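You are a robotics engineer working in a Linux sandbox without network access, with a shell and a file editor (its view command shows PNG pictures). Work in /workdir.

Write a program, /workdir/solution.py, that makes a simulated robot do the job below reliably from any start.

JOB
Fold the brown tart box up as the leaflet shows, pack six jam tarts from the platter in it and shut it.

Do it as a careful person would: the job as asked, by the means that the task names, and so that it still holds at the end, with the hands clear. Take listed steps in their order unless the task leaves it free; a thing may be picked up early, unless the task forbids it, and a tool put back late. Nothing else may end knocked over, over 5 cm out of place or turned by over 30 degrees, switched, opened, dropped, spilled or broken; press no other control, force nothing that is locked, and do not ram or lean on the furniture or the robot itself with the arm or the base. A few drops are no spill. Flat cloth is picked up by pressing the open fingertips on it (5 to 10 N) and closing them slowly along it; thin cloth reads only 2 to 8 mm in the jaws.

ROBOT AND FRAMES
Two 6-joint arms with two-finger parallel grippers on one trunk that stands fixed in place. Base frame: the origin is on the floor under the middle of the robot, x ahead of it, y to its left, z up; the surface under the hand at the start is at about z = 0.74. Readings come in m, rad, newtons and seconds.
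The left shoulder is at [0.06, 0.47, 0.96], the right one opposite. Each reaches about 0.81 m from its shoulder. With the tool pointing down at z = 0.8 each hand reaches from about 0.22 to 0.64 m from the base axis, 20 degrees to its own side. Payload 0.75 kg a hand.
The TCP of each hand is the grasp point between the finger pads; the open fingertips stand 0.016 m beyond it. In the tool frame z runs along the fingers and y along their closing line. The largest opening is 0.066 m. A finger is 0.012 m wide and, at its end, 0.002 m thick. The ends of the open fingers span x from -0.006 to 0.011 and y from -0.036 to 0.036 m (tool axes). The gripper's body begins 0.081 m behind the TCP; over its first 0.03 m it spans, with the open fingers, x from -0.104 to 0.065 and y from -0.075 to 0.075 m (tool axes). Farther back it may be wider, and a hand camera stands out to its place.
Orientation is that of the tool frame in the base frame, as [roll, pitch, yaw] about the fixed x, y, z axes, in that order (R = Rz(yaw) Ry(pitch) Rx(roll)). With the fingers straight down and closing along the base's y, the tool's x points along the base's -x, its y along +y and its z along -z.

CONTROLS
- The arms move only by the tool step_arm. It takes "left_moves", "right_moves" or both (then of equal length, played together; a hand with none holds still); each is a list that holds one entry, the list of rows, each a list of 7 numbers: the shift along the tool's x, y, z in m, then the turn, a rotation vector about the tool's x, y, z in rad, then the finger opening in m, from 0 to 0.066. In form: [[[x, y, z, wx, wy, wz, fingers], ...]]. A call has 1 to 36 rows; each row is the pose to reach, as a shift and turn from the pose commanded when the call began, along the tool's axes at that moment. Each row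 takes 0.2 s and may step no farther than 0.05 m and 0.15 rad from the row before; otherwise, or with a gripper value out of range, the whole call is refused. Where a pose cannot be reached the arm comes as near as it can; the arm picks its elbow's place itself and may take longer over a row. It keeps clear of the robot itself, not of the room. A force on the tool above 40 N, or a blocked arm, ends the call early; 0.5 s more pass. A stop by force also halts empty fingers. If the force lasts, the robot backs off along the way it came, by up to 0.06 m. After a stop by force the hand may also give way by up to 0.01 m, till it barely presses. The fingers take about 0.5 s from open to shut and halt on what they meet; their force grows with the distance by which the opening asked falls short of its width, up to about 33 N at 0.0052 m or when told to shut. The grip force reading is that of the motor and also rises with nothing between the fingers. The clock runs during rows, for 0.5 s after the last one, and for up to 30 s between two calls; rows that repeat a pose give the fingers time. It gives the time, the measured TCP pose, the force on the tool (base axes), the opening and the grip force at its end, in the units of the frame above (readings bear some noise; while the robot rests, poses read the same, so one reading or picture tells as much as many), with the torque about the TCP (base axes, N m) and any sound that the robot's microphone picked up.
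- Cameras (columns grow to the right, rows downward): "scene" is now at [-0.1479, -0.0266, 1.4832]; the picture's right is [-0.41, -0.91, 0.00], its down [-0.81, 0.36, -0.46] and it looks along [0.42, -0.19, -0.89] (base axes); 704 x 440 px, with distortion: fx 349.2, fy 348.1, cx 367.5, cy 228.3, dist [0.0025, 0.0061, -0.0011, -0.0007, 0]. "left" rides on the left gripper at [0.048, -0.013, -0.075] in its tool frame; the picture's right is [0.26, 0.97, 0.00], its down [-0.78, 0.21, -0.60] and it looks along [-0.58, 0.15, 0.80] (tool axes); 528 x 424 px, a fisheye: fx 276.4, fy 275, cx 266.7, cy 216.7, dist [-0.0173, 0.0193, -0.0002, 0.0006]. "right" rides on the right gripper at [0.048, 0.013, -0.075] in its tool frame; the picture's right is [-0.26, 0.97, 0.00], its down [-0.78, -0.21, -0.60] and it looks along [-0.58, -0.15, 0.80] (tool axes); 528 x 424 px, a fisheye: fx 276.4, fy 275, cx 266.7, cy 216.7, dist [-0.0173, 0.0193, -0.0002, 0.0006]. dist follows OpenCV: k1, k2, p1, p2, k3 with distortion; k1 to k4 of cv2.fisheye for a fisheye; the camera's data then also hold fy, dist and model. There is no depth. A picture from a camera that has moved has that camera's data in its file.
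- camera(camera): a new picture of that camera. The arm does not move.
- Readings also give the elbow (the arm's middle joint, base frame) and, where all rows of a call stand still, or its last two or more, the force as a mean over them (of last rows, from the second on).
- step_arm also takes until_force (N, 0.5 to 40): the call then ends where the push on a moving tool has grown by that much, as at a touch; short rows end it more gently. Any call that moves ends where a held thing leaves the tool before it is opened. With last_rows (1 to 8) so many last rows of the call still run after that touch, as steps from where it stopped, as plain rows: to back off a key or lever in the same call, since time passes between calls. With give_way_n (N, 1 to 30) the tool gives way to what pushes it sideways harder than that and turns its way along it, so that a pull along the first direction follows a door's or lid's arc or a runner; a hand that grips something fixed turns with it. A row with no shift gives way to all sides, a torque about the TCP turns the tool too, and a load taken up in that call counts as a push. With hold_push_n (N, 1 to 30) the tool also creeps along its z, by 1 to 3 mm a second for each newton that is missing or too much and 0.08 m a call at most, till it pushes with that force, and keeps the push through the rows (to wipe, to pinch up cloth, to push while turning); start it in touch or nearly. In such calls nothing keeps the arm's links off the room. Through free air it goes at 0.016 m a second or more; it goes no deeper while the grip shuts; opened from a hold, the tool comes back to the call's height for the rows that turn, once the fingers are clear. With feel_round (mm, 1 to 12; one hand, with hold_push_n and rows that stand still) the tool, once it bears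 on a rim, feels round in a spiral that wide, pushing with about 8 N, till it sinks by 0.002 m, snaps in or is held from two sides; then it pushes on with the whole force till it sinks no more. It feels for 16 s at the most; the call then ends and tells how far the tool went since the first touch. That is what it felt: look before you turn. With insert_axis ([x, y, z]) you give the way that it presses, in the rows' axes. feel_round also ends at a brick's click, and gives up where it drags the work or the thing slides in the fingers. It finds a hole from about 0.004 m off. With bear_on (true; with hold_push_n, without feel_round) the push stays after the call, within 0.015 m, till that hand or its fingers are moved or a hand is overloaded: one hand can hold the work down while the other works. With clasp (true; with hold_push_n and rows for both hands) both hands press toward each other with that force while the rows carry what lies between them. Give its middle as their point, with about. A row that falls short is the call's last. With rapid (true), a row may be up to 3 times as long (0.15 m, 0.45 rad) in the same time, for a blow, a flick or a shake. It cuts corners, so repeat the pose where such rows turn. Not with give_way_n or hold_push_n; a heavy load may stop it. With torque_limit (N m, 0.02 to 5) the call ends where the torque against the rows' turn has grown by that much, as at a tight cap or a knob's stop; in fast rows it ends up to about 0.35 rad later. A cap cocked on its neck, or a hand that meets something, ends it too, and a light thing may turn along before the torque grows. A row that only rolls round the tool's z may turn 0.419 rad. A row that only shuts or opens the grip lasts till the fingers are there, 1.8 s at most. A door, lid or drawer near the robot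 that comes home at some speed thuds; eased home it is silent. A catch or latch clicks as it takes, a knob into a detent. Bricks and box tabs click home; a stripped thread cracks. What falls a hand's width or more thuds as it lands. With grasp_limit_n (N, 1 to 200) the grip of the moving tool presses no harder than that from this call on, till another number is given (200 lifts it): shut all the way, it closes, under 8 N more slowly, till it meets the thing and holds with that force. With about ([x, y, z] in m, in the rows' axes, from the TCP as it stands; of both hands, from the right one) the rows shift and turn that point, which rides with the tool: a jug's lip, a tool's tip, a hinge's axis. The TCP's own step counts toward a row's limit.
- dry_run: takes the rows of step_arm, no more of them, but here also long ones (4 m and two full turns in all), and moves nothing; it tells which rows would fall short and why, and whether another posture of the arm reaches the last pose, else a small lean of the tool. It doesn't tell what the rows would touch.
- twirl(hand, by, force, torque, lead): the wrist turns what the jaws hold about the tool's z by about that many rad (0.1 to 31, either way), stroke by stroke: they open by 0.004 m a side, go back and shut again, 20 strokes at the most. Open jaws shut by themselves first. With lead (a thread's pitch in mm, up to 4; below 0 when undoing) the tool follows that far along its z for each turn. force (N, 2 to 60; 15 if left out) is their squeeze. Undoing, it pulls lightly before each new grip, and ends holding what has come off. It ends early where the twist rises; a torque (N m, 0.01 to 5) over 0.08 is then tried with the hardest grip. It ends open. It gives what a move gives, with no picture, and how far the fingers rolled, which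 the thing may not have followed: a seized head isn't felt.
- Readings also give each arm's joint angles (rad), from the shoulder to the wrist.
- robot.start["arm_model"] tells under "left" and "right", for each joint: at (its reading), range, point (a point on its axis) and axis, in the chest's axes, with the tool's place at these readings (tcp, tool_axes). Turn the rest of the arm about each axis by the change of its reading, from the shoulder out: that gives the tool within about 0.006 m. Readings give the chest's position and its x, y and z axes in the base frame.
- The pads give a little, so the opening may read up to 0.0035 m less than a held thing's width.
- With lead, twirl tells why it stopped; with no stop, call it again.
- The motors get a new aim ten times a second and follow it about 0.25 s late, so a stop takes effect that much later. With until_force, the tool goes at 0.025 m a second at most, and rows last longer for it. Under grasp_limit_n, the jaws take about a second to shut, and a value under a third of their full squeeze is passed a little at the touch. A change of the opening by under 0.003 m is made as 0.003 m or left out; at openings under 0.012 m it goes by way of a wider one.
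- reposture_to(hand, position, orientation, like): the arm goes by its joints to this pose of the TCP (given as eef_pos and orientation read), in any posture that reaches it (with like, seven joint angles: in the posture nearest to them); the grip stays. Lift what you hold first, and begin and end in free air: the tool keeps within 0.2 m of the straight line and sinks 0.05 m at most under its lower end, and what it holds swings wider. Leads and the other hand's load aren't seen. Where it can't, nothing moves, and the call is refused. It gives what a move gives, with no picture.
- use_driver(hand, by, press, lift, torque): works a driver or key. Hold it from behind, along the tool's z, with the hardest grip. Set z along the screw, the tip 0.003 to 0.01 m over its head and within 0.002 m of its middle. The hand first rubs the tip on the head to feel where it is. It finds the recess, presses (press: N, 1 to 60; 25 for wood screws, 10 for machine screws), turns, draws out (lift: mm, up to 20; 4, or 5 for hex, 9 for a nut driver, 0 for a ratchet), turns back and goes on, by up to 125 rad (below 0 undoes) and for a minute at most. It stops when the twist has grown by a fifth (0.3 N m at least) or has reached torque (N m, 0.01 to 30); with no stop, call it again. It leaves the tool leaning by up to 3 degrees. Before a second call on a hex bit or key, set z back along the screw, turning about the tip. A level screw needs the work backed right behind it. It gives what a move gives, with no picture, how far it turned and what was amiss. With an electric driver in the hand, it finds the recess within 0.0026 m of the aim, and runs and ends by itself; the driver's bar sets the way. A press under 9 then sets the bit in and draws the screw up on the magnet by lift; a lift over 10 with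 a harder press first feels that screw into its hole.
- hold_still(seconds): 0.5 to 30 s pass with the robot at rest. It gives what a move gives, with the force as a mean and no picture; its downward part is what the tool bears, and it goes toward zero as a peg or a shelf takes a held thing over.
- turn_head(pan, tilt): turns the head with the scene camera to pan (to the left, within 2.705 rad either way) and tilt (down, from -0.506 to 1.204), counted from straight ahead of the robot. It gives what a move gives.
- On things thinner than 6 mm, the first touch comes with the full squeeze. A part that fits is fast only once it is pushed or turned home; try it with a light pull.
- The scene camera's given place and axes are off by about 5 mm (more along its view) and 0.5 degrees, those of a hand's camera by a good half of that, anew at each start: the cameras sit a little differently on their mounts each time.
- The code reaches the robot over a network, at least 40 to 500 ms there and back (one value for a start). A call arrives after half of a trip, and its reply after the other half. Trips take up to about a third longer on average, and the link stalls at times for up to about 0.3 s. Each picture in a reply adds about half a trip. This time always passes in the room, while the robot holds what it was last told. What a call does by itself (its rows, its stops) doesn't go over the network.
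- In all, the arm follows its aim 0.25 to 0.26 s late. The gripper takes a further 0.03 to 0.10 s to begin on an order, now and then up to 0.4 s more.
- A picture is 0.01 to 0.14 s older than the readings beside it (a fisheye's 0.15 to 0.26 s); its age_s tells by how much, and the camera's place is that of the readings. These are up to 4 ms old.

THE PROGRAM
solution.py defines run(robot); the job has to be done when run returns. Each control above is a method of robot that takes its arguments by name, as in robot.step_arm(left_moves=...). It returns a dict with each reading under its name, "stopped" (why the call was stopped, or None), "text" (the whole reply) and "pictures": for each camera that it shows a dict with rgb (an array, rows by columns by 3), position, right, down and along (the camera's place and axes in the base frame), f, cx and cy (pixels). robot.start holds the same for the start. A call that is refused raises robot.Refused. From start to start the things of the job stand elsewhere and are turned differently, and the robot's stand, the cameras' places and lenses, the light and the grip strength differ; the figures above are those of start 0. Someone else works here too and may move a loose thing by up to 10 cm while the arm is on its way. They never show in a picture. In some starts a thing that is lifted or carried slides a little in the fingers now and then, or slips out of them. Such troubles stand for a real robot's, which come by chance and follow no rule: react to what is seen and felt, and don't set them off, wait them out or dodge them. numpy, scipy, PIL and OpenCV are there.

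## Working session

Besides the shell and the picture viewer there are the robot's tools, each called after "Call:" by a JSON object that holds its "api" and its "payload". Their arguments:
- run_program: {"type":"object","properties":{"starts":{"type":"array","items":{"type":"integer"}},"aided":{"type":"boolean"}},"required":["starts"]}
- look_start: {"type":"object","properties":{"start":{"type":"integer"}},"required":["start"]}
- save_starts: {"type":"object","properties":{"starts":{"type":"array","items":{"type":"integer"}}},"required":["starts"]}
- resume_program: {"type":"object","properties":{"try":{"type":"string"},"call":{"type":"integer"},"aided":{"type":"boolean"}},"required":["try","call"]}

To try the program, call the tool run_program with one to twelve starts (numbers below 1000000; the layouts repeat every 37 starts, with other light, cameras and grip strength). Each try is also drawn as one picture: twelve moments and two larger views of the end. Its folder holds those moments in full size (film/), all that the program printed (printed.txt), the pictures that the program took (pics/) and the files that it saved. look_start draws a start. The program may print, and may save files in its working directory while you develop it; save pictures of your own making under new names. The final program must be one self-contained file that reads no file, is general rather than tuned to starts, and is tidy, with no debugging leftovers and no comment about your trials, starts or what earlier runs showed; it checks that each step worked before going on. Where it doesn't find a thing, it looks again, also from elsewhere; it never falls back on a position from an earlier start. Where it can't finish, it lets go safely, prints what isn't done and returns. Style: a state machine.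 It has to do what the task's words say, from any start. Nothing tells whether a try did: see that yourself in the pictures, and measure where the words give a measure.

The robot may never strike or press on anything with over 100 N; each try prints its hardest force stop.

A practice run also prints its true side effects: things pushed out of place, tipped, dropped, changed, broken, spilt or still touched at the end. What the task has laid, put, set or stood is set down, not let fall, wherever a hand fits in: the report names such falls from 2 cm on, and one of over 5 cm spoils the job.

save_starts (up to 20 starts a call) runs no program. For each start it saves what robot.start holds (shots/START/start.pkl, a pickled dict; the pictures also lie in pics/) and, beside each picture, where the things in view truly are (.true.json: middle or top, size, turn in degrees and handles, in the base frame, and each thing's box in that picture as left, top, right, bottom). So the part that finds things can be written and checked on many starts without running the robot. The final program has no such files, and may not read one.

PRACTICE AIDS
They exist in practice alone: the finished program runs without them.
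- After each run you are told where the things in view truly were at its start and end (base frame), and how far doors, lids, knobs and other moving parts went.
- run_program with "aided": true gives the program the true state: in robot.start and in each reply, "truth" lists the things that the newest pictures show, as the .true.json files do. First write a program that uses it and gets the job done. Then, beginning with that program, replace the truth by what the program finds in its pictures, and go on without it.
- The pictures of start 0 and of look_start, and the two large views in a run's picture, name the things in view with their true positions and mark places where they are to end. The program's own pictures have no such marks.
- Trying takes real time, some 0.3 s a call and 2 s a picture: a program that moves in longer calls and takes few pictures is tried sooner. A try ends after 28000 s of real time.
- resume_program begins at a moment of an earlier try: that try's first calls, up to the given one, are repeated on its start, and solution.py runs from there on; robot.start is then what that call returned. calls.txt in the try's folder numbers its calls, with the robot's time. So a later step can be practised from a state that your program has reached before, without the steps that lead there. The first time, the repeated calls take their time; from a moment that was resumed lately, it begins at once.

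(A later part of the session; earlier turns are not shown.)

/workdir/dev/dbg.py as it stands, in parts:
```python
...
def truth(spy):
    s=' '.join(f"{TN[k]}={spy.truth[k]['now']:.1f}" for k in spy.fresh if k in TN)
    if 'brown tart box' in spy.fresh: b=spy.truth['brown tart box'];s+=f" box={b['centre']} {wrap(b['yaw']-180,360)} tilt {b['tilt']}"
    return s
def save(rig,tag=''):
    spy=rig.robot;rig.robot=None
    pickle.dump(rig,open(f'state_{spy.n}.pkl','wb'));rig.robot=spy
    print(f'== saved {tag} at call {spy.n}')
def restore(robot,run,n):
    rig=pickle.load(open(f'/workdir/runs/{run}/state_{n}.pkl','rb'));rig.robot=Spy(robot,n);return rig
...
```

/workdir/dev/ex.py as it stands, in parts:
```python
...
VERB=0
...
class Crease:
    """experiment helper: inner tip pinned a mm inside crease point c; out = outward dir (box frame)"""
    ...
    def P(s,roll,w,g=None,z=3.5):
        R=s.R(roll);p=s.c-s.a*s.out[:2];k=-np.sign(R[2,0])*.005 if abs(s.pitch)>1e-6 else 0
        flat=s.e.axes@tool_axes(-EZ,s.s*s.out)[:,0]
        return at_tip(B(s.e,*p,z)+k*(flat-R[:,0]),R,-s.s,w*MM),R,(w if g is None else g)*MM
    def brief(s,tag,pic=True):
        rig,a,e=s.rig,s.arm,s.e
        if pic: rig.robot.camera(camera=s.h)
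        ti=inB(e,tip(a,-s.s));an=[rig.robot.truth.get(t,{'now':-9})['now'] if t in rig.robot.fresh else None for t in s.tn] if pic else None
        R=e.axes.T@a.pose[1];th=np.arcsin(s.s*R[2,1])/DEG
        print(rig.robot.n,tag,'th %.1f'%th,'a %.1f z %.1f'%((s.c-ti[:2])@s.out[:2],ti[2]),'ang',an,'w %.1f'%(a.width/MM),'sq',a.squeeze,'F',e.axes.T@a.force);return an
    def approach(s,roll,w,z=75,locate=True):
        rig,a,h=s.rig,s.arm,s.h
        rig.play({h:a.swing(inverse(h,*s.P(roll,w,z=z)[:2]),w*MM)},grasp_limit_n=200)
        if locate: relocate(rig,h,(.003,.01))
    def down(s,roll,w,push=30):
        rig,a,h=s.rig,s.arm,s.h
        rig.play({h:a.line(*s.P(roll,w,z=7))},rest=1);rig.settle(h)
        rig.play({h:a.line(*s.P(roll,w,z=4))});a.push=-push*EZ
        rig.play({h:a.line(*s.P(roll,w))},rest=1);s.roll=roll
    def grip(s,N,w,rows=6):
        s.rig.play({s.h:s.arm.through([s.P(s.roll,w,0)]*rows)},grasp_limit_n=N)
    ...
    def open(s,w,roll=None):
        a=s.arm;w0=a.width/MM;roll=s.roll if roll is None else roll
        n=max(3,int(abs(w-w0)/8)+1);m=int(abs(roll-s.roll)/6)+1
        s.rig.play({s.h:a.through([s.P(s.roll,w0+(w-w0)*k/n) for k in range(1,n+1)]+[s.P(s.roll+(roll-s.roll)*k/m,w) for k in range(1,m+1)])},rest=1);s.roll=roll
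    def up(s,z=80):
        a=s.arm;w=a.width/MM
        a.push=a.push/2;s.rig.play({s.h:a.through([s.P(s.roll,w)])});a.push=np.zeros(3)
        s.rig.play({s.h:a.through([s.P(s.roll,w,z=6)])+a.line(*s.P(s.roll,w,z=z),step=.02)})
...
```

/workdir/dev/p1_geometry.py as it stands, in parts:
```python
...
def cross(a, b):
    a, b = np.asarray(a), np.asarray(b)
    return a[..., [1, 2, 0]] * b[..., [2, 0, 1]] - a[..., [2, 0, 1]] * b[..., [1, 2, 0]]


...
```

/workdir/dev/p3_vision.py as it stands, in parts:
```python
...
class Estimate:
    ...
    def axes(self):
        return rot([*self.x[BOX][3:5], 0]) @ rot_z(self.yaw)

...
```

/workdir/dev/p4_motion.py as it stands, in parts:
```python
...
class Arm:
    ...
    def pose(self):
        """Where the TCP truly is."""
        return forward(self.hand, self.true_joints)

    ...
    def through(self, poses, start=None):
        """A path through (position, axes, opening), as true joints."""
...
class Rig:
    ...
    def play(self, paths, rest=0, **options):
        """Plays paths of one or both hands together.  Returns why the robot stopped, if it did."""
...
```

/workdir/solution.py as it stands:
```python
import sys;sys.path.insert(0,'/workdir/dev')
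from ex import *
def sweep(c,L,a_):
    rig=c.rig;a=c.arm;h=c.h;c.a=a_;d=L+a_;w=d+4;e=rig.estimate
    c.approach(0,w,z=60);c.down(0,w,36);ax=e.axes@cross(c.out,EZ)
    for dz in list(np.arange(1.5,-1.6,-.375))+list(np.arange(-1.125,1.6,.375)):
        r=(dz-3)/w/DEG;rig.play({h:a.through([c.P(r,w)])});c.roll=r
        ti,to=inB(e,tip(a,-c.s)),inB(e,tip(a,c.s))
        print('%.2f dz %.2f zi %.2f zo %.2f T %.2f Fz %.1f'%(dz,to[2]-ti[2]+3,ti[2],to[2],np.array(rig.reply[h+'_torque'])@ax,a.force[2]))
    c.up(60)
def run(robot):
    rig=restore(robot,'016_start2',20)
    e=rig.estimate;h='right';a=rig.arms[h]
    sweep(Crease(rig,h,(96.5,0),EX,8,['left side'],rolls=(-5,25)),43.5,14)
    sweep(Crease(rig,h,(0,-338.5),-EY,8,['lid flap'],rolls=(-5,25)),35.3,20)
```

```bash
cd /workdir/dev; cat p3_vision.py; cat lib.py dbg.py mont.py
```

```text
# ---------------------------------------------------------------- pictures

class Picture:
    """One picture with its lens, and the maps that edges are looked for in."""

    def __init__(self, camera, data, joints=None, tool=None):
        self.camera, self.joints = camera, joints
        self.rgb = np.asarray(data["rgb"])
        self.focal = np.array([data["f"], data["fy"]])
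        self.centre = np.array([data["cx"], data["cy"]])
        self.dist = np.asarray(data["dist"], float)
        self.fisheye = data["model"] == "fisheye"
        self.eye = np.asarray(data["position"], float)
        u, _, vt = np.linalg.svd(np.column_stack([data["right"], data["down"], data["along"]]))
        self.axes = u @ vt
        if tool is None:
            self.mount = (self.eye, self.axes)
        else:
            self.mount = (tool[1].T @ (self.eye - tool[0]), tool[1].T @ self.axes)
        smooth = cv2.GaussianBlur(self.rgb.astype(np.float32), (0, 0), 0.7) + 6
        self.light = np.log(smooth[..., :2].mean(2))
        self.warmth = np.log(smooth[..., 0] / smooth[..., 1])
        dark = (smooth.max(2) < 0.42 * np.percentile(smooth.max(2), 85)).astype(np.uint8)
        dark = cv2.morphologyEx(dark, cv2.MORPH_OPEN, np.ones((5, 5), np.uint8))
        self.clear = 1.0 - cv2.dilate(dark, np.ones((5, 5), np.uint8))

    def project(self, points):
        c = (np.asarray(points, float) - self.eye) @ self.axes
        d = self.dist
        if self.fisheye:
            r = np.hypot(c[..., 0], c[..., 1]) + 1e-12
            angle = np.minimum(np.arctan2(r, c[..., 2]), 1.6)
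            a2 = angle ** 2
            xy = c[..., :2] * (angle * (1 + a2 * (d[0] + a2 * (d[1] + a2 * (d[2] + a2 * d[3])))) / r)[..., None]
        else:
            x, y = np.moveaxis(c[..., :2] / np.maximum(c[..., 2:], 1e-3), -1, 0)
            r2 = x * x + y * y
            k = 1 + r2 * (d[0] + r2 * (d[1] + r2 * d[4]))
            xy = np.stack([x * k + 2 * d[2] * x * y + d[3] * (r2 + 2 * x * x),
                           y * k + d[2] * (r2 + 2 * y * y) + 2 * d[3] * x * y], -1)
        return xy * self.focal + self.centre

    def rays(self, pixels):
        matrix = np.array([[self.focal[0], 0, self.centre[0]], [0, self.focal[1], self.centre[1]], [0, 0, 1]])
        undistort = cv2.fisheye.undistortPoints if self.fisheye else cv2.undistortPoints
        flat = undistort(np.asarray(pixels, float).reshape(-1, 1, 2), matrix, self.dist).reshape(-1, 2)
        return unit(np.c_[flat, np.ones(len(flat))] @ self.axes.T)

    def plan_view(self, layer, xs, ys, z):
        """A map of the picture as seen from straight above; rows follow xs, columns ys."""
        grid = np.stack([*np.meshgrid(xs, ys, indexing="ij"), np.full((len(xs), len(ys)), z)], -1)
        pixels = self.project(grid).astype(np.float32)
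        return cv2.remap(layer, pixels[..., 0], pixels[..., 1], cv2.INTER_LINEAR)


def read_map(layer, pixels):
    return map_coordinates(layer, [pixels[..., 1], pixels[..., 0]], order=1, cval=0.0)


def find_flat_blank(picture):
    """Place and turn of the flat blank, by matching its outline; and how well it matches."""
    step = 4 * MM
    xs, ys = np.arange(-0.1, 1.1, step), np.arange(-1.1, 0.8, step)
    seen = picture.plan_view(picture.clear.astype(np.float32), xs, ys, TABLE_Z) > 0.99
    warmth = picture.plan_view(picture.warmth, xs, ys, TABLE_Z)
    light = picture.plan_view(picture.light, xs, ys, TABLE_Z)
    bench = seen & ((xs > 0.25) & (xs < 0.65))[:, None] & (abs(ys + 0.15) < 0.55)
    table_warmth = np.percentile(warmth[bench], 25)
    table = seen & (warmth < table_warmth + 0.12)
    card = seen & (abs(warmth - table_warmth - 0.32) < 0.17) & (light > np.median(light[table & bench]) - 0.25)
    evidence = (card.astype(np.float32) - table)
    best, size = (-np.inf, None, None), 104
    for yaw in np.arange(-180, 180, 3) * DEG:
        shape = np.zeros((2 * size + 1, 2 * size + 1), np.uint8)
        for panel in PANELS.values():
            corners = (panel.outline @ rot_z(yaw)[:2, :2].T / step + size)[:, ::-1]
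            cv2.fillPoly(shape, [np.round(corners * 8).astype(np.int32)], 1, shift=3)
        pattern = 2.0 * shape - cv2.dilate(shape, np.ones((11, 11), np.uint8))
        score = cv2.filter2D(evidence, -1, (pattern / abs(pattern).sum()).astype(np.float32),
                             borderType=cv2.BORDER_CONSTANT)
        i, j = np.unravel_index(score.argmax(), score.shape)
        if score[i, j] > best[0]:
            best = (float(score[i, j]), np.array([xs[i], ys[j]]), yaw)
    return best


# ---------------------------------------------------------------- the estimate

SCENE = slice(0, 6)
OFFSETS = {"left": slice(6, 12), "right": slice(20, 26)}
FLEX = {"left": slice(12, 14), "right": slice(26, 28)}
MOUNT = {"left": slice(14, 20), "right": slice(28, 34)}
BOX = slice(34, 40)
ANGLE = {name: 40 + i for i, name in enumerate(FOLDS)}
STATES = 40 + len(FOLDS)
# The outline of a finger's end as the hand's camera sees it: tool x and z, in the plane of its pad.
FINGER_BESIDE_CAMERA = np.array([(19.2, -11.5), (9.3, 16.2), (-1.0, 16.3), (-2.4, 2.8)]) * MM
FINGER_ACROSS = np.array([(14.6, -1.3), (9.3, 16.2), (-1.0, 16.3), (-3.7, 4.1)]) * MM


class Estimate:
    """A Kalman filter over the cameras' and joints' errors, the box's pose and its folds."""

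    def __init__(self):
        self.x = np.zeros(STATES)
        spread = np.full(STATES, 1e-4)
        spread[SCENE] = [6 * MM] * 3 + [0.6 * DEG] * 3
        for hand in HANDS:
            spread[OFFSETS[hand]] = np.array([1.5, 1, 1, 4, 2, 2]) * DEG
            spread[FLEX[hand]] = 0.05 * DEG
            self.x[FLEX[hand]] = np.array([0.01, -0.12]) * DEG
            spread[MOUNT[hand]] = [2.5 * MM] * 3 + [0.3 * DEG] * 3
        self.cov = np.diag(spread ** 2)
        self.x[BOX][2] = TABLE_Z + HALF_CARD

    # -- the arms and cameras

    def joint_error(self, hand, q):
        error = self.x[OFFSETS[hand]].copy()
        error[1:3] += self.x[FLEX[hand]] * gravity_torque(hand, q)[1:3]
        return error

    def true_joints(self, hand, reading):
        return reading + self.joint_error(hand, reading)

    def reading_for(self, hand, q):
        return q - self.joint_error(hand, q - self.x[OFFSETS[hand]])

    def place_camera(self, picture, jitter=np.zeros(6)):
        """Sets the picture's true pose; returns how its shift and turn follow the states."""
        follow = np.zeros((6, STATES))
        eye, axes = picture.mount
        if picture.camera == "scene":
            eye, axes = eye + self.x[SCENE][:3], rot(self.x[SCENE][3:]) @ axes
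            follow[:, SCENE] = np.eye(6)
        else:
            hand = picture.camera
            tcp, tool, points, joint_axes = chain(hand, self.true_joints(hand, picture.joints))
            mount = self.x[MOUNT[hand]]
            eye, axes = tcp + tool @ (eye + mount[:3]), tool @ rot(mount[3:]) @ axes
            jacobian = np.r_[cross(joint_axes, eye - points).T, joint_axes.T]
            follow[:, OFFSETS[hand]] = jacobian
            follow[:, FLEX[hand]] = (jacobian * gravity_torque(hand, picture.joints))[:, 1:3]
            follow[:, MOUNT[hand]] = np.kron(np.eye(2), tool)
        picture.eye, picture.axes = eye + jitter[:3], rot(jitter[3:]) @ axes
        return follow

    def fit_fingers(self, picture, width):
        """Learns how a hand's camera sits from where it sees the fingertips."""
        hand, mount = picture.camera, MOUNT[picture.camera]
        found = 0
        for side, outline in ((-SIDE[hand], FINGER_BESIDE_CAMERA), (SIDE[hand], FINGER_ACROSS)):
            corners = np.insert(outline, 1, side * width / 2, axis=1)

            def seen(error):
                picture.eye, picture.axes = picture.mount[0] + error[:3], rot(error[3:]) @ picture.mount[1]
                return picture.project(corners)

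            pixels = seen(self.x[mount])
            along = np.linspace(0.1, 0.9, 9)[:, None]
            points = np.concatenate([a + (b - a) * along for a, b in zip(pixels, pixels[1:])])
            normals = np.repeat(unit(np.diff(pixels, axis=0))[:, ::-1] * [1, -1], len(along), axis=0)
            normals *= np.sign(((points - (pixels[0] + pixels[3]) / 2) * normals).sum(1))[:, None]
            shift, score = np.zeros(2), 0
            for reach, step, layer, most in ((28, 1, picture.light, 0.7), (1.5, 0.15, np.exp(picture.light), 255)):
                grid = shift + np.array(list(itertools.product(np.arange(-reach, reach + step / 2, step), repeat=2)))
                spots = points + grid[:, None]
                scores = np.clip(read_map(layer, spots + step ** 0.2 * 1.4 * normals)
                                 - read_map(layer, spots - step ** 0.2 * 1.4 * normals), 0, most).mean(1)
                shift, score = grid[scores.argmax()], score or scores.max()
            if score < 0.55:
                continue
            jacobian = np.zeros((2, STATES))
            jacobian[:, mount] = np.column_stack([(seen(self.x[mount] + 1e-5 * e) - pixels)[1:3].mean(0) / 1e-5
                                                  for e in np.eye(6)])
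            gain = self.cov @ jacobian.T @ np.linalg.inv(jacobian @ self.cov @ jacobian.T + 0.7 ** 2 * np.eye(2))
            self.x += gain @ shift
            self.cov -= gain @ jacobian @ self.cov
            found += 1
        self.place_camera(picture)
        return found

    # -- the box

    @property
    def origin(self):
        return self.x[BOX][:3].copy()

    @property
    def yaw(self):
        return self.x[BOX][5]

    @property
    def axes(self):
        return rot([*self.x[BOX][3:5], 0]) @ rot_z(self.yaw)

    def angle(self, fold):
        return self.x[ANGLE[fold]]

    def poses(self, **angles):
        return panel_poses(self.origin, self.axes, {name: self.angle(name) for name in FOLDS})

    def forget(self, index, value, spread):
        self.x[index] = value
        self.cov[index, :] = self.cov[:, index] = 0
        self.cov[index, index] = spread ** 2

    def put_box(self, xy, yaw, spread, turn_spread):
        for k, value, s in ((0, xy[0], spread), (1, xy[1], spread), (5, yaw, turn_spread)):
            self.forget(BOX.start + k, value, s)

    def loosen_box(self, shift, turn):
        for k, s in ((0, shift), (1, shift), (5, turn)):
            self.cov[BOX.start + k, BOX.start + k] += s * s

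    # -- fitting the model to a picture

    def visible_edges(self, picture):
        """The model's cut-edge points that the picture should show."""
        poses = self.poses()
        turn = np.array([poses[name][0] for name in NAMES])[EDGE_PANEL]
        shift = np.array([poses[name][1] for name in NAMES])[EDGE_PANEL]
        points = np.einsum("nij,nj->ni", turn, EDGE_POINT) + shift
        outward = np.einsum("nij,nj->ni", turn, EDGE_NORMAL)
        face = turn[:, :, 2] * np.sign(((picture.eye - points) * turn[:, :, 2]).sum(1))[:, None]
        points = points + face * HALF_CARD
        distance = np.linalg.norm(points - picture.eye, axis=1)
        pixels = picture.project(points)
        normal = unit(picture.project(points + cross(outward, face) * MM) - pixels)[:, ::-1] * [1, -1]
        scale = ((picture.project(points + outward * MM) - pixels) * normal).sum(1)
        normal *= np.sign(scale)[:, None]
        rim = ((picture.project(points - 2 * face * HALF_CARD) - pixels) * normal).sum(1)
        seen = (read_map(picture.clear, pixels) > 0.99) & (abs(scale) > 0.15 * picture.focal[0] * MM / distance)
        seen &= first_hit(poses, picture.eye, unit(points - picture.eye))[0] > distance - 2 * MM
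        index = np.flatnonzero(seen)
        beyond = picture.rays(pixels[index] + normal[index] * (np.maximum(rim[index], 0) + 3)[:, None]) \
            if len(index) else np.zeros((0, 3))
        behind = first_hit(poses, picture.eye, beyond)[1]
        return dict(index=index, points=points[index], pixels=pixels[index], normal=normal[index],
                    rim=rim[index], behind=behind, distance=distance[index])

    def edge_jacobian(self, picture, edges, follow):
        """How far each edge point moves along its normal, in pixels, per state and per jitter."""
        points, poses = edges["points"], self.poses()
        base = picture.project(points)
        slope = np.stack([((picture.project(points + 1e-5 * e) - base) * edges["normal"]).sum(1) / 1e-5
                          for e in np.eye(3)], 1)
        by_camera = -np.c_[slope, cross(points - picture.eye, slope)]
        jacobian = by_camera @ follow
        jacobian[:, BOX] = np.c_[slope, cross(points - self.origin, slope)]
        for i, name in enumerate(NAMES):
            rows = EDGE_PANEL[edges["index"]] == i
            while name != "floor":
                (r, t), panel = poses[name], PANELS[name]
                jacobian[rows, ANGLE[name]] = cross(points[rows] - t - r @ panel.pivot, slope[rows]) @ r @ panel.axis
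                name = panel.parent
        return np.c_[jacobian, by_camera]

    @staticmethod
    def edge_strength(picture, edges, offsets):
        """How much the picture looks like each edge point, at offsets along its normal."""
        normal = edges["normal"][:, None]
        pixels = edges["pixels"][:, None] + normal * offsets[..., None]

        def drop(layer, before, after):
            return read_map(layer, pixels - before * normal) - read_map(layer, pixels + after * normal)

        rim = np.clip(edges["rim"], 0, 12)[:, None, None]
        cooler = drop(picture.warmth, 1.2, 1.2 + rim)
        darker = drop(picture.light, 1.0, 1.0)
        over_table = np.where(edges["rim"][:, None] > 1.2, np.minimum(cooler, 0.8 * darker), cooler) / 0.2
        over_card = np.where(edges["rim"][:, None] > 0.8, darker, abs(darker)) / 0.3
        strength = np.where(edges["behind"][:, None] < 0, over_table, over_card)
        clear = np.minimum(read_map(picture.clear, pixels - 2 * normal), read_map(picture.clear, pixels + 2 * normal))
        return np.maximum(strength, 0) * (clear > 0.99)

    def fit(self, picture, least=0.5, rounds=8):
        """Updates the estimate from a picture that shows at least that share of the model's edges."""
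        jitter_spread = np.array([0.5 * MM] * 3 + [0.15 * DEG] * 3) * (0.3 if picture.camera == "scene" else 1)
        prior_x = np.r_[self.x, np.zeros(6)]
        prior = np.zeros((STATES + 6, STATES + 6))
        prior[:STATES, :STATES], prior[STATES:, STATES:] = self.cov, np.diag(jitter_spread ** 2)
        prior_information = np.linalg.inv(prior)
        x, cov, share = prior_x.copy(), prior, 0.0
        for k in range(rounds):
            follow = self.place_camera(picture, x[STATES:])
            edges = self.visible_edges(picture)
            if len(edges["index"]) < 12:
                break
            jacobian = self.edge_jacobian(picture, edges, follow)
            expected = np.sqrt(((jacobian @ prior) * jacobian).sum(1))
            window = np.clip(np.minimum(2.5 * expected, 60) * 0.55 ** k, 2.5, None)
            offsets = np.linspace(-1, 1, int(np.clip(4 * window.max(), 21, 161)))[None] * window[:, None]
            strength = self.edge_strength(picture, edges, offsets)
            best = (np.minimum(strength, 0.8) + 0.2 * strength - 0.3 * (offsets / window[:, None]) ** 2).argmax(1)
            rows = np.arange(len(best))
            found = (strength[rows, best] > 0.3) & (best > 0) & (best < offsets.shape[1] - 1)
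            miss = offsets[rows, best]
            numbers = EDGE_NUMBER[edges["index"]]
            noise = np.hypot(0.3, 0.3 * MM * picture.focal[0] / edges["distance"])
            weight = found / noise ** 2 / np.maximum(1, np.bincount(numbers, found)[numbers] / 4)
            step = np.zeros(len(x))
            for _ in range(4):
                robust = weight / (1 + ((miss - jacobian @ step) / (0.35 * window)) ** 2) ** 2
                information = prior_information + jacobian.T @ (jacobian * robust[:, None])
                step = np.linalg.solve(information, jacobian.T @ (robust * miss) + prior_information @ (prior_x - x))
            x, cov = x + step, np.linalg.inv(information)
            self.x = x[:STATES].copy()
            picture.matched = found & (abs(miss - jacobian @ step) < 1.5)
            picture.edges, share = edges, picture.matched.mean()
        if share < least:
            x, cov = prior_x, prior
        self.x = x[:STATES].copy()
        self.cov = (cov[:STATES, :STATES] + cov[:STATES, :STATES].T) / 2
        self.place_camera(picture, x[STATES:])
        return share

import glob,pickle,json,sys,os
for _f in sorted(glob.glob('/workdir/dev/p[0-9]*_*.py')): exec(compile(open(_f).read(),_f,'exec'))
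np.set_printoptions(precision=2,suppress=True,linewidth=200)
def rpy(o): return Rotation.from_euler('xyz',o).as_matrix()
def overlay(pic,s=2):
    im=cv2.resize(pic.rgb,None,fx=s,fy=s,interpolation=cv2.INTER_CUBIC)
    if hasattr(pic,'edges'):
        for u,m in zip(pic.edges['pixels'],pic.matched): cv2.circle(im,tuple(int(round(a)) for a in (u+.5)*s-.5),1,(0,0,255) if m else (255,0,0),-1)
    return im
def grid(ims,cols,out='/tmp/m.png'):
    h=max(i.shape[0] for i in ims);w=max(i.shape[1] for i in ims);W=np.zeros((h*((len(ims)+cols-1)//cols),w*cols,3),np.uint8)
    for k,i in enumerate(ims): W[h*(k//cols):h*(k//cols)+i.shape[0],w*(k%cols):w*(k%cols)+i.shape[1]]=i
    cv2.imwrite(out,W[...,::-1])
from lib import *
import time
class Spy:
    """Wraps the robot: counts calls, keeps truth."""
    def __init__(s,robot,n=0): s._r=robot;s.n=n;s.start=robot.start;s.Refused=robot.Refused;s.truth={};s.note(robot.start)
    def note(s,r):
        for t in r.get('truth') or []: s.truth[t['name'].replace('brown tart box ','')]=t
        s.fresh=[t['name'].replace('brown tart box ','') for t in r.get('truth') or []]
    def __getattr__(s,k):
        f=getattr(s._r,k)
        def g(**a):
            r=f(**a);s.n+=1;s.note(r)
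            ex=[l for l in r['text'].split('\n') if any(w in l for w in('sound','click','thud','stopped','reach','heard'))]
            if ex: print('   !',s.n,k,ex)
            return r
        return g
TN={'left side':'far side','right side':'near side','left front ear':'far front ear','right front ear':'near front ear','left back ear':'far back ear','right back ear':'near back ear','front wall':'front','wall top':'top','inner wall':'inner','back wall':'back','lid':'lid','lid flap':'flap','left lid wing':'far wing','right lid wing':'near wing'}
def truth(spy):
    s=' '.join(f"{TN[k]}={spy.truth[k]['now']:.1f}" for k in spy.fresh if k in TN)
    if 'brown tart box' in spy.fresh: b=spy.truth['brown tart box'];s+=f" box={b['centre']} {wrap(b['yaw']-180,360)} tilt {b['tilt']}"
    return s
def save(rig,tag=''):
    spy=rig.robot;rig.robot=None
    pickle.dump(rig,open(f'state_{spy.n}.pkl','wb'));rig.robot=spy
    print(f'== saved {tag} at call {spy.n}')
def restore(robot,run,n):
    rig=pickle.load(open(f'/workdir/runs/{run}/state_{n}.pkl','rb'));rig.robot=Spy(robot,n);return rig
def keep(rig,pic,tag):
    cv2.imwrite(f'o{rig.robot.n:03d}_{tag}.png',overlay(pic)[...,::-1])
import sys,glob
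from PIL import Image, ImageDraw
def mont(files,cols=3,scale=1.0,out='/tmp/m.png'):
    ims=[Image.open(f).convert('RGB') for f in files]
    w=int(max(i.width for i in ims)*scale);h=int(max(i.height for i in ims)*scale)
    W=Image.new('RGB',(w*cols,h*((len(ims)+cols-1)//cols)))
    for k,(i,f) in enumerate(zip(ims,files)):
        i=i.resize((int(i.width*scale),int(i.height*scale)),Image.LANCZOS); ImageDraw.Draw(i).text((3,3),f.split('/')[-1],fill=(255,255,0))
        W.paste(i,(w*(k%cols),h*(k//cols)))
    W.save(out)
if __name__=='__main__':
    mont(sys.argv[3:],int(sys.argv[1]),float(sys.argv[2]))
```

View /workdir/start0/pics/000_scene.png

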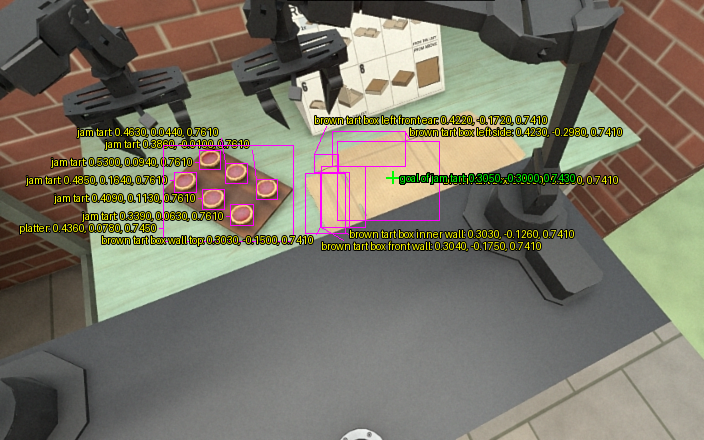

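```bash
cd /workdir; cat runs/034_start2/printed.txt; ls pics | head; cat runs/031_start2/solution.py
```

```text
   margin (np.float64(0.2847870544051222), -1)
1.50 dz 2.32 zi 4.32 zo 3.64 T -0.42 Fz 20.1
1.12 dz 1.71 zi 4.31 zo 3.02 T -0.41 Fz 19.9
0.75 dz 1.71 zi 4.31 zo 3.02 T -0.43 Fz 18.3
0.38 dz 1.29 zi 4.31 zo 2.60 T -0.42 Fz 19.1
0.00 dz 0.98 zi 4.21 zo 2.19 T -0.44 Fz 19.7
-0.38 dz 0.43 zi 4.16 zo 1.59 T -0.44 Fz 19.9
-0.75 dz -0.14 zi 4.56 zo 1.42 T 0.72 Fz 20.3
-1.12 dz -0.15 zi 4.57 zo 1.43 T 0.70 Fz 20.6
-1.50 dz -0.46 zi 4.88 zo 1.43 T 0.74 Fz 21.1
-1.12 dz -0.46 zi 4.88 zo 1.43 T 0.70 Fz 21.1
-0.75 dz -0.25 zi 4.60 zo 1.35 T 0.64 Fz 21.1
-0.38 dz -0.13 zi 4.47 zo 1.33 T 0.63 Fz 21.3
0.00 dz 0.11 zi 4.28 zo 1.39 T 0.60 Fz 19.4
0.38 dz 0.29 zi 4.12 zo 1.42 T 0.04 Fz 18.4
0.75 dz 0.84 zi 4.13 zo 1.97 T -0.61 Fz 19.4
1.12 dz 1.33 zi 4.19 zo 2.53 T -0.66 Fz 20.3
1.50 dz 1.34 zi 4.20 zo 2.54 T -0.64 Fz 20.0
   margin (np.float64(0.45661746586005125), -1)
1.50 dz 1.57 zi 2.92 zo 1.48 T -0.53 Fz 19.8
1.12 dz 1.00 zi 3.00 zo 1.00 T -0.52 Fz 18.9
0.75 dz 0.89 zi 3.04 zo 0.92 T -0.52 Fz 20.6
0.38 dz 0.40 zi 3.00 zo 0.40 T -0.49 Fz 19.7
0.00 dz 0.28 zi 2.94 zo 0.22 T -0.49 Fz 19.0
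-0.38 dz 0.01 zi 3.02 zo 0.04 T 0.61 Fz 21.0
-0.75 dz -0.39 zi 3.34 zo -0.04 T 0.75 Fz 21.5
-1.12 dz -0.77 zi 3.67 zo -0.10 T 0.79 Fz 22.4
-1.50 dz -1.04 zi 3.96 zo -0.09 T 0.78 Fz 22.7
-1.12 dz -1.04 zi 3.96 zo -0.09 T 0.68 Fz 22.6
-0.75 dz -0.80 zi 3.67 zo -0.12 T 0.63 Fz 22.8
-0.38 dz -0.63 zi 3.52 zo -0.12 T 0.61 Fz 21.8
0.00 dz -0.42 zi 3.25 zo -0.18 T 0.61 Fz 22.1
0.38 dz 0.12 zi 2.87 zo -0.01 T -0.42 Fz 22.8
0.75 dz 0.21 zi 2.94 zo 0.15 T -0.66 Fz 20.2
1.12 dz 0.66 zi 2.71 zo 0.37 T -0.67 Fz 20.4
1.50 dz 1.27 zi 2.71 zo 0.98 T -0.66 Fz 20.5
import sys;sys.path.insert(0,'/workdir/dev')
from ex import *
def trial(c,L,a_,N,extra,n0=2):
    rig=c.rig;a=c.arm;h=c.h;c.a=a_;d=L+a_;r0=-2.3/d/DEG;rd=-(3+extra)/d/DEG
    c.approach(r0,d+5,z=60);c.down(r0,d+5,36);c.grip(n0,d,8);w0=a.width;s0=a.squeeze
    if extra is not None:
        rig.play({h:a.through([c.P(rd,a.width/MM,0)]*3)});c.roll=rd
        rig.play({h:a.through([c.P(r0-.5,a.width/MM,0)]*2)})
    an0=c.brief('  seated')
    rig.play({h:a.through([c.P(r0,a.width/MM,0)]*3)},grasp_limit_n=N);w1=a.width;log=[]
    for r in (0,2,4,6,8,10,12,14,16,18,20,22):
        w=a.width;rig.play({h:a.through([c.P(r,w/MM,0)])});c.roll=r
        if a.width<w-2.5*MM: break
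        if r>=2: rig.robot.camera(camera=h);log.append((r,rig.robot.truth[c.tn[0]]['now'],round(a.squeeze)))
    c.open(d+5,r0);an=c.brief('  open');c.up(60)
    print('TRIAL a',a_,'N',N,'extra',extra,'w0 %.1f sq0 %.1f w1 %.1f'%(w0/MM,s0,w1/MM),log,'rest',an)
    return an[0]
def run(robot):
    rig=restore(robot,'016_start2',20)
    e=rig.estimate;h='right';a=rig.arms[h]
    c=Crease(rig,h,(91.8,-250),EX,8,['left lid wing'],rolls=(-5,25))
    for a_,N,ex in ((8,4,1.5),(3,10,1.5),(14,25,1.5)):
        if trial(c,35.5,a_,N,ex)>3: break
    c=Crease(rig,h,(0,-338.5),-EY,8,['lid flap'],rolls=(-5,25))
    for a_,N,ex in ((8,4,1.5),(3,10,1.5),(14,25,1.5)):
        if trial(c,35.3,a_,N,ex)>3: break
    save(rig)
```

```bash
cd /workdir; cat > solution.py <<'E'
import sys;sys.path.insert(0,'/workdir/dev')
from ex import *
def T(c):
    return np.array(c.rig.reply[c.h+'_torque'])@(c.e.axes@cross(c.out,EZ))
def level(c,w,dz=1.0):
    rig,a,h=c.rig,c.arm,c.h
    def go(dz):
        c.roll=(dz-3)/w/DEG;rig.play({h:a.through([c.P(c.roll,w)])});return T(c)
    t0=go(dz)
    while dz>-3:
        dz-=.4;t=go(dz)
        if t>t0+.6 or t>.4: break
    d1=dz;t1=t
    while dz<3:
        dz+=.2;t=go(dz)
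        if t<t1-.4: break
    print('  level t0 %.2f flip at %.1f (%.2f) back at %.1f (%.2f)'%(t0,d1,t1,dz,t))
def trial(c,L,a_,N,top=22):
    rig=c.rig;a=c.arm;h=c.h;c.a=a_;d=L+a_;w=d+4
    c.approach(0,w,z=60);c.down(-2/w/DEG,w,36);level(c,w)
    c.grip(N,d,6);w1=a.width;log=[]
    for r in np.arange(-2,top+1,2):
        w0=a.width;rig.play({h:a.through([c.P(r,w0/MM,0)])});c.roll=r
        if a.width<w0-2.5*MM: log.append('pop');break
        if r>=2: rig.robot.camera(camera=h);log.append((int(r),rig.robot.truth[c.tn[0]]['now'],round(a.squeeze)))
    else:
        rig.play({h:a.through([c.P(c.roll,a.width/MM,0)]*3)},grasp_limit_n=2)
        c.open(a.width/MM+5)
    c.up(60);an=c.brief('  up')
    print('TRIAL a',a_,'N',N,'w1 %.1f'%(w1/MM),log,'rest',an)
    return an[0]
def run(robot):
    rig=restore(robot,'016_start2',20)
    e=rig.estimate;h='right';a=rig.arms[h]
    for c,L in ((Crease(rig,h,(91.8,-250),EX,8,['left lid wing'],rolls=(-5,25)),35.5),(Crease(rig,h,(0,-338.5),-EY,8,['lid flap'],rolls=(-5,25)),35.3),(Crease(rig,h,(96.5,0),EX,8,['left side'],rolls=(-5,25)),43.5)):
        for a_,N in ((10,12),(10,15)):
            if trial(c,L,a_,N)>3: break
    save(rig)
E
```

```text
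(no output)
```

Call:
{"api": "resume_program", "payload": {"try": "016_start2", "call": 20, "aided": true}}

```text
start 2: the program ran to its end; ended at 208 s after 180 calls; force stops 0; side effects: none; picture: runs/035_start2/film.png
truly, at the start (base frame, m): brown tart box middle [0.364, -0.248, 0.741], turned -178.0 degrees; jam tart middle [0.324, 0.174, 0.761], turned 148.0 degrees; brown tart box inside top [0.364, -0.249, 0.743], turned -178.0 degrees; jam tart middle [0.498, 0.214, 0.761], turned 138.0 degrees; jam tart middle [0.432, 0.111, 0.761], turned 108.0 degrees; jam tart middle [0.513, 0.132, 0.761], turned 150.0 degrees; jam tart middle [0.408, 0.195, 0.761], turned 125.0 degrees; jam tart middle [0.341, 0.089, 0.761], turned -176.0 degrees; brown tart box wall top middle [0.358, -0.1, 0.741], turned to 0.0 degrees (shut 90.0, open 0.0); brown tart box front wall middle [0.359, -0.124, 0.741], turned to -0.0 degrees (shut 90.0, open 0.0); brown tart box inner wall middle [0.357, -0.075, 0.741], turned to 0.0 degrees (shut 90.0, open 0.0); brown tart box right front ear middle [0.241, -0.127, 0.741], turned to 0.0 degrees (shut 90.0, open 0.0); brown tart box left front ear middle [0.477, -0.117, 0.741], turned to 0.0 degrees (shut 90.0, open 0.0); brown tart box right side middle [0.246, -0.253, 0.741], turned to 0.0 degrees (shut 90.0, open 0.0); platter middle [0.419, 0.152, 0.745], turned 104.0 degrees; brown tart box left side middle [0.482, -0.243, 0.741], turned to 0.0 degrees (shut 90.0, open 0.0)
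truly, at the end (base frame, m): brown tart box middle [0.368, -0.249, 0.742], turned -178.0 degrees; jam tart middle [0.324, 0.174, 0.761], turned 148.0 degrees; brown tart box inside top [0.368, -0.251, 0.743], turned -178.0 degrees; jam tart middle [0.498, 0.214, 0.761], turned 138.0 degrees; jam tart middle [0.432, 0.111, 0.761], turned 108.0 degrees; jam tart middle [0.513, 0.132, 0.761], turned 150.0 degrees; jam tart middle [0.408, 0.195, 0.761], turned 125.0 degrees; jam tart middle [0.341, 0.089, 0.761], turned -176.0 degrees; brown tart box left side middle [0.486, -0.244, 0.742], turned to 0.1 degrees (shut 90.0, open 0.0); brown tart box left back ear middle [0.491, -0.367, 0.742], turned to 0.0 degrees (shut 90.0, open 0.0); brown tart box left front ear middle [0.481, -0.119, 0.742], turned to 0.0 degrees (shut 90.0, open 0.0); brown tart box front wall middle [0.363, -0.126, 0.742], turned to 0.0 degrees (shut 90.0, open 0.0); brown tart box back wall middle [0.373, -0.372, 0.742], turned to -0.0 degrees (shut 90.0, open 0.0); brown tart box wall top middle [0.362, -0.101, 0.742], turned to -0.0 degrees (shut 90.0, open 0.0); brown tart box inner wall middle [0.361, -0.076, 0.742], turned to -0.0 degrees (shut 90.0, open 0.0); brown tart box right side middle [0.25, -0.254, 0.742], turned to 0.0 degrees (shut 90.0, open 0.0)
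truly, parts that move: brown tart box wall top turns from 90 (shut) to 0 (open) degrees: 0 at the start, 0 to 0 on the way, -0 at the end; brown tart box front wall turns from 90 (shut) to 0 (open) degrees: -0 at the start, -0 to -0 on the way, 0 at the end; brown tart box inner wall turns from 90 (shut) to 0 (open) degrees: 0 at the start, 0 to 0 on the way, -0 at the end; brown tart box right front ear turns from 90 (shut) to 0 (open) degrees: 0 at the start, 0 to 0 on the way, 0 at the end; brown tart box left front ear turns from 90 (shut) to 0 (open) degrees: 0 at the start, 0 to 0 on the way, 0 at the end; brown tart box right side turns from 90 (shut) to 0 (open) degrees: 0 at the start, 0 to 0 on the way, 0 at the end; brown tart box left side turns from 90 (shut) to 0 (open) degrees: 0 at the start, 0 to 11.8 on the way, 0.1 at the end; brown tart box back wall turns from 90 (shut) to 0 (open) degrees: -0 at the start, -0 to -0 on the way, -0 at the end
   margin (np.float64(0.032455672749971604), 1)
   margin (np.float64(0.4561370758148213), -1)
   margin (np.float64(0.2847870544051222), -1)
  level t0 -0.65 flip at -0.2 (0.49) back at 0.4 (-0.32)
49   up th 5.9 a 11.7 z 59.1 ang [0.5] w 32.2 sq 0.1 F [-0.12 -0.6  -2.  ]
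TRIAL a 10 N 12 w1 45.4 [(2, 7.0, 10), (4, 8.5, 10), 'pop'] rest [0.5]
  level t0 -0.60 flip at -0.2 (0.08) back at 0.6 (-0.63)
80   up th 8.3 a 10.2 z 58.5 ang [0.2] w 32.5 sq 0.0 F [-0.41 -0.28 -3.1 ]
TRIAL a 10 N 15 w1 41.0 [(2, 7.0, 16), (4, 9.2, 15), (6, 10.4, 15), 'pop'] rest [0.2]
  level t0 -0.38 flip at -0.6 (0.58) back at 0.2 (0.01)
110   up th 8.1 a 8.2 z 61.2 ang [0.1] w 29.6 sq 0.1 F [-0.19  0.31 -1.6 ]
TRIAL a 10 N 12 w1 43.4 [(2, 6.4, 10), (4, 8.9, 10), (6, 11.6, 10), 'pop'] rest [0.1]
  level t0 -0.49 flip at -0.6 (0.65) back at 0.4 (-0.13)
140   up th 8.0 a 8.8 z 61.3 ang [0.0] w 39.3 sq 0.0 F [-0.49  0.32 -2.7 ]
TRIAL a 10 N 15 w1 45.0 [(2, 6.8, 16), (4, 9.0, 16), (6, 11.6, 14), 'pop'] rest [0.0]
  level t0 -0.64 flip at 0.2 (0.55) back at 0.8 (0.12)
169   up th 7.9 a 8.3 z 59.8 ang [0.0] w 37.8 sq 0.1 F [ 0.3  -0.01 -1.6 ]
TRIAL a 10 N 12 w1 51.9 [(2, 5.8, 10), (4, 8.2, 10), (6, 10.3, 10), 'pop'] rest [0.0]
  level t0 -0.56 flip at -0.2 (0.46) back at 0.8 (-0.73)
200   up th 10.3 a 10.1 z 61.3 ang [0.1] w 24.1 sq 0.1 F [ 0.47 -0.72 -2.8 ]
TRIAL a 10 N 15 w1 52.0 [(2, 5.7, 16), (4, 7.8, 16), (6, 10.2, 16), (8, 11.8, 15), 'pop'] rest [0.1]
== saved  at call 200
```

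```bash
cd /workdir; cat >> dev/ex.py <<'E'
def T(c):
    return np.array(c.rig.reply[c.h+'_torque'])@(c.e.axes@cross(c.out,EZ))
def level(c,w,dz=1.0):
    rig,a,h=c.rig,c.arm,c.h
    def go(dz):
        c.roll=(dz-3)/w/DEG;rig.play({h:a.through([c.P(c.roll,w)])});return T(c)
    t0=go(dz)
    while dz>-3:
        dz-=.4;t=go(dz)
        if t>t0+.6 or t>.4: break
    d1=dz;t1=t
    while dz<3:
        dz+=.2;t=go(dz)
        if t<t1-.4: break
    VERB and print('  level t0 %.2f flip at %.1f (%.2f) back at %.1f (%.2f)'%(t0,d1,t1,dz,t))
def mroll(c): return np.arcsin(c.s*((c.e.axes.T@c.arm.pose[1])[:,2]@(-c.out*c.s)))/DEG
def tr(c):
    c.rig.robot.camera(camera=c.h);return c.rig.robot.truth[c.tn[0]]['now']
E
cat > solution.py <<'E'
import sys;sys.path.insert(0,'/workdir/dev')
from ex import *
def trial(c,L,a_,N,fast):
    rig=c.rig;a=c.arm;h=c.h;c.a=a_;d=L+a_;w=d+4
    c.approach(0,w,z=60);c.down(-2/w/DEG,w,36);level(c,w);r0=c.roll
    c.grip(N,d,6);w1=a.width/MM;log=[]
    rig.play({h:a.through([c.P(r,w1,0) for r in (r0+3,r0+6,r0+6,r0+3)])});log.append(('a',tr(c)))
    for r in (r0+2,r0+1.2,r0+.6):
        rig.play({h:a.through([c.P(r,w1,0)])});c.roll=r;log.append(tr(c))
    c.open(w);log.append(('open',tr(c)));level(c,w,1.4);log.append(('lev',tr(c)))
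    c.grip(N,d,6);w1=a.width/MM;log.append(('grip',tr(c)))
    if fast:
        rig.play({h:a.through([c.P(r,w1,0) for r in (5,13,20)])});c.roll=20;log.append((tr(c),a.width/MM))
    else:
      for r in np.arange(2,21,2):
        w0=a.width;rig.play({h:a.through([c.P(r,w0/MM,0)])});c.roll=r
        if a.width<w0-2.5*MM: log.append('pop');break
        log.append((int(r),round(mroll(c),1),tr(c),round(a.squeeze),round(a.width/MM,1)))
    c.up(60);an=c.brief('  up')
    print('TRIAL a',a_,'N',N,'w1 %.1f'%w1,str(log).replace('np.float64',''),'rest',an)
    return an[0]
def run(robot):
    rig=restore(robot,'016_start2',20)
    e=rig.estimate;h='right';a=rig.arms[h]
    for c,L,f in ((Crease(rig,h,(91.8,-250),EX,8,['left lid wing'],rolls=(-5,25)),35.5,0),(Crease(rig,h,(0,-338.5),-EY,8,['lid flap'],rolls=(-5,25)),35.3,0),(Crease(rig,h,(96.5,0),EX,8,['left side'],rolls=(-5,25)),43.5,1)):
        for a_,N in ((10,12),(20,12)):
            if trial(c,L,a_-(L>40)*2,N,f)>3: break
    save(rig)
E
```

```text
(no output)
```

Call:
{"api": "resume_program", "payload": {"try": "016_start2", "call": 20, "aided": true}}

```text
start 2: the program ran to its end; ended at 250 s after 245 calls; force stops 0; side effects: none; picture: runs/036_start2/film.png
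truly, at the start (base frame, m): brown tart box middle [0.364, -0.248, 0.741], turned -178.0 degrees; jam tart middle [0.324, 0.174, 0.761], turned 148.0 degrees; brown tart box inside top [0.364, -0.249, 0.743], turned -178.0 degrees; jam tart middle [0.498, 0.214, 0.761], turned 138.0 degrees; jam tart middle [0.432, 0.111, 0.761], turned 108.0 degrees; jam tart middle [0.513, 0.132, 0.761], turned 150.0 degrees; jam tart middle [0.408, 0.195, 0.761], turned 125.0 degrees; jam tart middle [0.341, 0.089, 0.761], turned -176.0 degrees; brown tart box wall top middle [0.358, -0.1, 0.741], turned to 0.0 degrees (shut 90.0, open 0.0); brown tart box front wall middle [0.359, -0.124, 0.741], turned to -0.0 degrees (shut 90.0, open 0.0); brown tart box inner wall middle [0.357, -0.075, 0.741], turned to 0.0 degrees (shut 90.0, open 0.0); brown tart box right front ear middle [0.241, -0.127, 0.741], turned to 0.0 degrees (shut 90.0, open 0.0); brown tart box left front ear middle [0.477, -0.117, 0.741], turned to 0.0 degrees (shut 90.0, open 0.0); brown tart box right side middle [0.246, -0.253, 0.741], turned to 0.0 degrees (shut 90.0, open 0.0); platter middle [0.419, 0.152, 0.745], turned 104.0 degrees; brown tart box left side middle [0.482, -0.243, 0.741], turned to 0.0 degrees (shut 90.0, open 0.0)
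truly, at the end (base frame, m): brown tart box middle [0.362, -0.25, 0.742], turned -178.0 degrees; jam tart middle [0.324, 0.174, 0.761], turned 148.0 degrees; brown tart box inside top [0.362, -0.252, 0.743], turned -178.0 degrees; jam tart middle [0.498, 0.214, 0.761], turned 138.0 degrees; jam tart middle [0.432, 0.111, 0.761], turned 108.0 degrees; jam tart middle [0.513, 0.132, 0.761], turned 150.0 degrees; jam tart middle [0.408, 0.195, 0.761], turned 125.0 degrees; jam tart middle [0.341, 0.089, 0.761], turned -176.0 degrees; brown tart box left side middle [0.48, -0.246, 0.742], turned to 0.1 degrees (shut 90.0, open 0.0); brown tart box left front ear middle [0.475, -0.121, 0.742], turned to 0.0 degrees (shut 90.0, open 0.0); brown tart box left back ear middle [0.484, -0.369, 0.742], turned to 0.0 degrees (shut 90.0, open 0.0); brown tart box front wall middle [0.357, -0.127, 0.742], turned to 0.0 degrees (shut 90.0, open 0.0); brown tart box back wall middle [0.366, -0.374, 0.741], turned to -0.0 degrees (shut 90.0, open 0.0); brown tart box wall top middle [0.357, -0.102, 0.742], turned to -0.0 degrees (shut 90.0, open 0.0); brown tart box inner wall middle [0.356, -0.078, 0.742], turned to -0.0 degrees (shut 90.0, open 0.0); brown tart box right side middle [0.244, -0.255, 0.742], turned to 0.0 degrees (shut 90.0, open 0.0)
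truly, parts that move: brown tart box wall top turns from 90 (shut) to 0 (open) degrees: 0 at the start, 0 to 0 on the way, -0 at the end; brown tart box front wall turns from 90 (shut) to 0 (open) degrees: -0 at the start, -0 to 0.1 on the way, 0 at the end; brown tart box inner wall turns from 90 (shut) to 0 (open) degrees: 0 at the start, 0 to 0 on the way, -0 at the end; brown tart box right front ear turns from 90 (shut) to 0 (open) degrees: 0 at the start, 0 to 0 on the way, 0 at the end; brown tart box left front ear turns from 90 (shut) to 0 (open) degrees: 0 at the start, 0 to 0 on the way, 0 at the end; brown tart box right side turns from 90 (shut) to 0 (open) degrees: 0 at the start, 0 to 0 on the way, 0 at the end; brown tart box left side turns from 90 (shut) to 0 (open) degrees: 0 at the start, 0 to 5.1 on the way, 0.1 at the end; brown tart box back wall turns from 90 (shut) to 0 (open) degrees: -0 at the start, -0.1 to 0.1 on the way, -0 at the end
   margin (np.float64(0.032455672749971604), 1)
   margin (np.float64(0.4561370758148213), -1)
   margin (np.float64(0.2847870544051222), -1)
71   up th 6.1 a 9.0 z 58.8 ang [0.7] w 34.8 sq 0.0 F [-0.6   0.02 -1.7 ]
TRIAL a 10 N 12 w1 45.1 [('a', 4.8), 3.6, 2.3, 1.5, ('open', 1.5), ('lev', 1.5), ('grip', 2.1), (2, (-0.9), 6.8, 10, 44.9), (4, (-3.0), 8.3, 10, 44.9), 'pop'] rest [0.7]
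117   up th 6.1 a 18.9 z 57.8 ang [0.5] w 41.5 sq 0.1 F [ 0.13  0.7  -2.3 ]
TRIAL a 20 N 12 w1 52.6 [('a', 6.6), 5.1, 3.5, 2.9, ('open', 1.2), ('lev', 1.2), ('grip', 1.4), (2, (-1.1), 7.4, 10, 52.3), (4, (-3.2), 9.4, 9, 52.3), 'pop'] rest [0.5]
176   up th 16.2 a 8.1 z 59.7 ang [6.1] w 27.2 sq 0.0 F [-0.18  0.51 -2.3 ]
TRIAL a 10 N 12 w1 44.3 [('a', 4.4), 3.2, 2.6, 1.4, ('open', 1.4), ('lev', 1.4), ('grip', 1.5), (2, (-1.6), 7.7, 10, 44.1), (4, (-3.4), 10.1, 10, 43.9), (6, (-5.5), 12.7, 10, 43.8), (8, (-7.4), 14.9, 10, 43.7), (10, (-9.7), 17.8, 10, 43.6), (12, (-11.6), 20.2, 10, 43.3), (14, (-13.7), 22.8, 10, 43.2), 'pop'] rest [6.1]
221   up th 20.2 a 8.5 z 59.6 ang [0.0] w 39.3 sq 0.1 F [-0.21 -0.29 -1.3 ]
TRIAL a 8 N 12 w1 49.1 [('a', 4.9), 3.2, 2.5, 1.8, ('open', 1.4), ('lev', 1.4), ('grip', 1.4), (0.0, 39.5)] rest [0.0]
265   up th 20.2 a 15.3 z 58.7 ang [0.1] w 38.1 sq 0.0 F [-0.05 -1.4  -2.8 ]
TRIAL a 18 N 12 w1 58.6 [('a', 5.0), 3.8, 2.5, 2.0, ('open', 1.3), ('lev', 1.3), ('grip', 1.4), (0.1, 38.1)] rest [0.1]
== saved  at call 265
```

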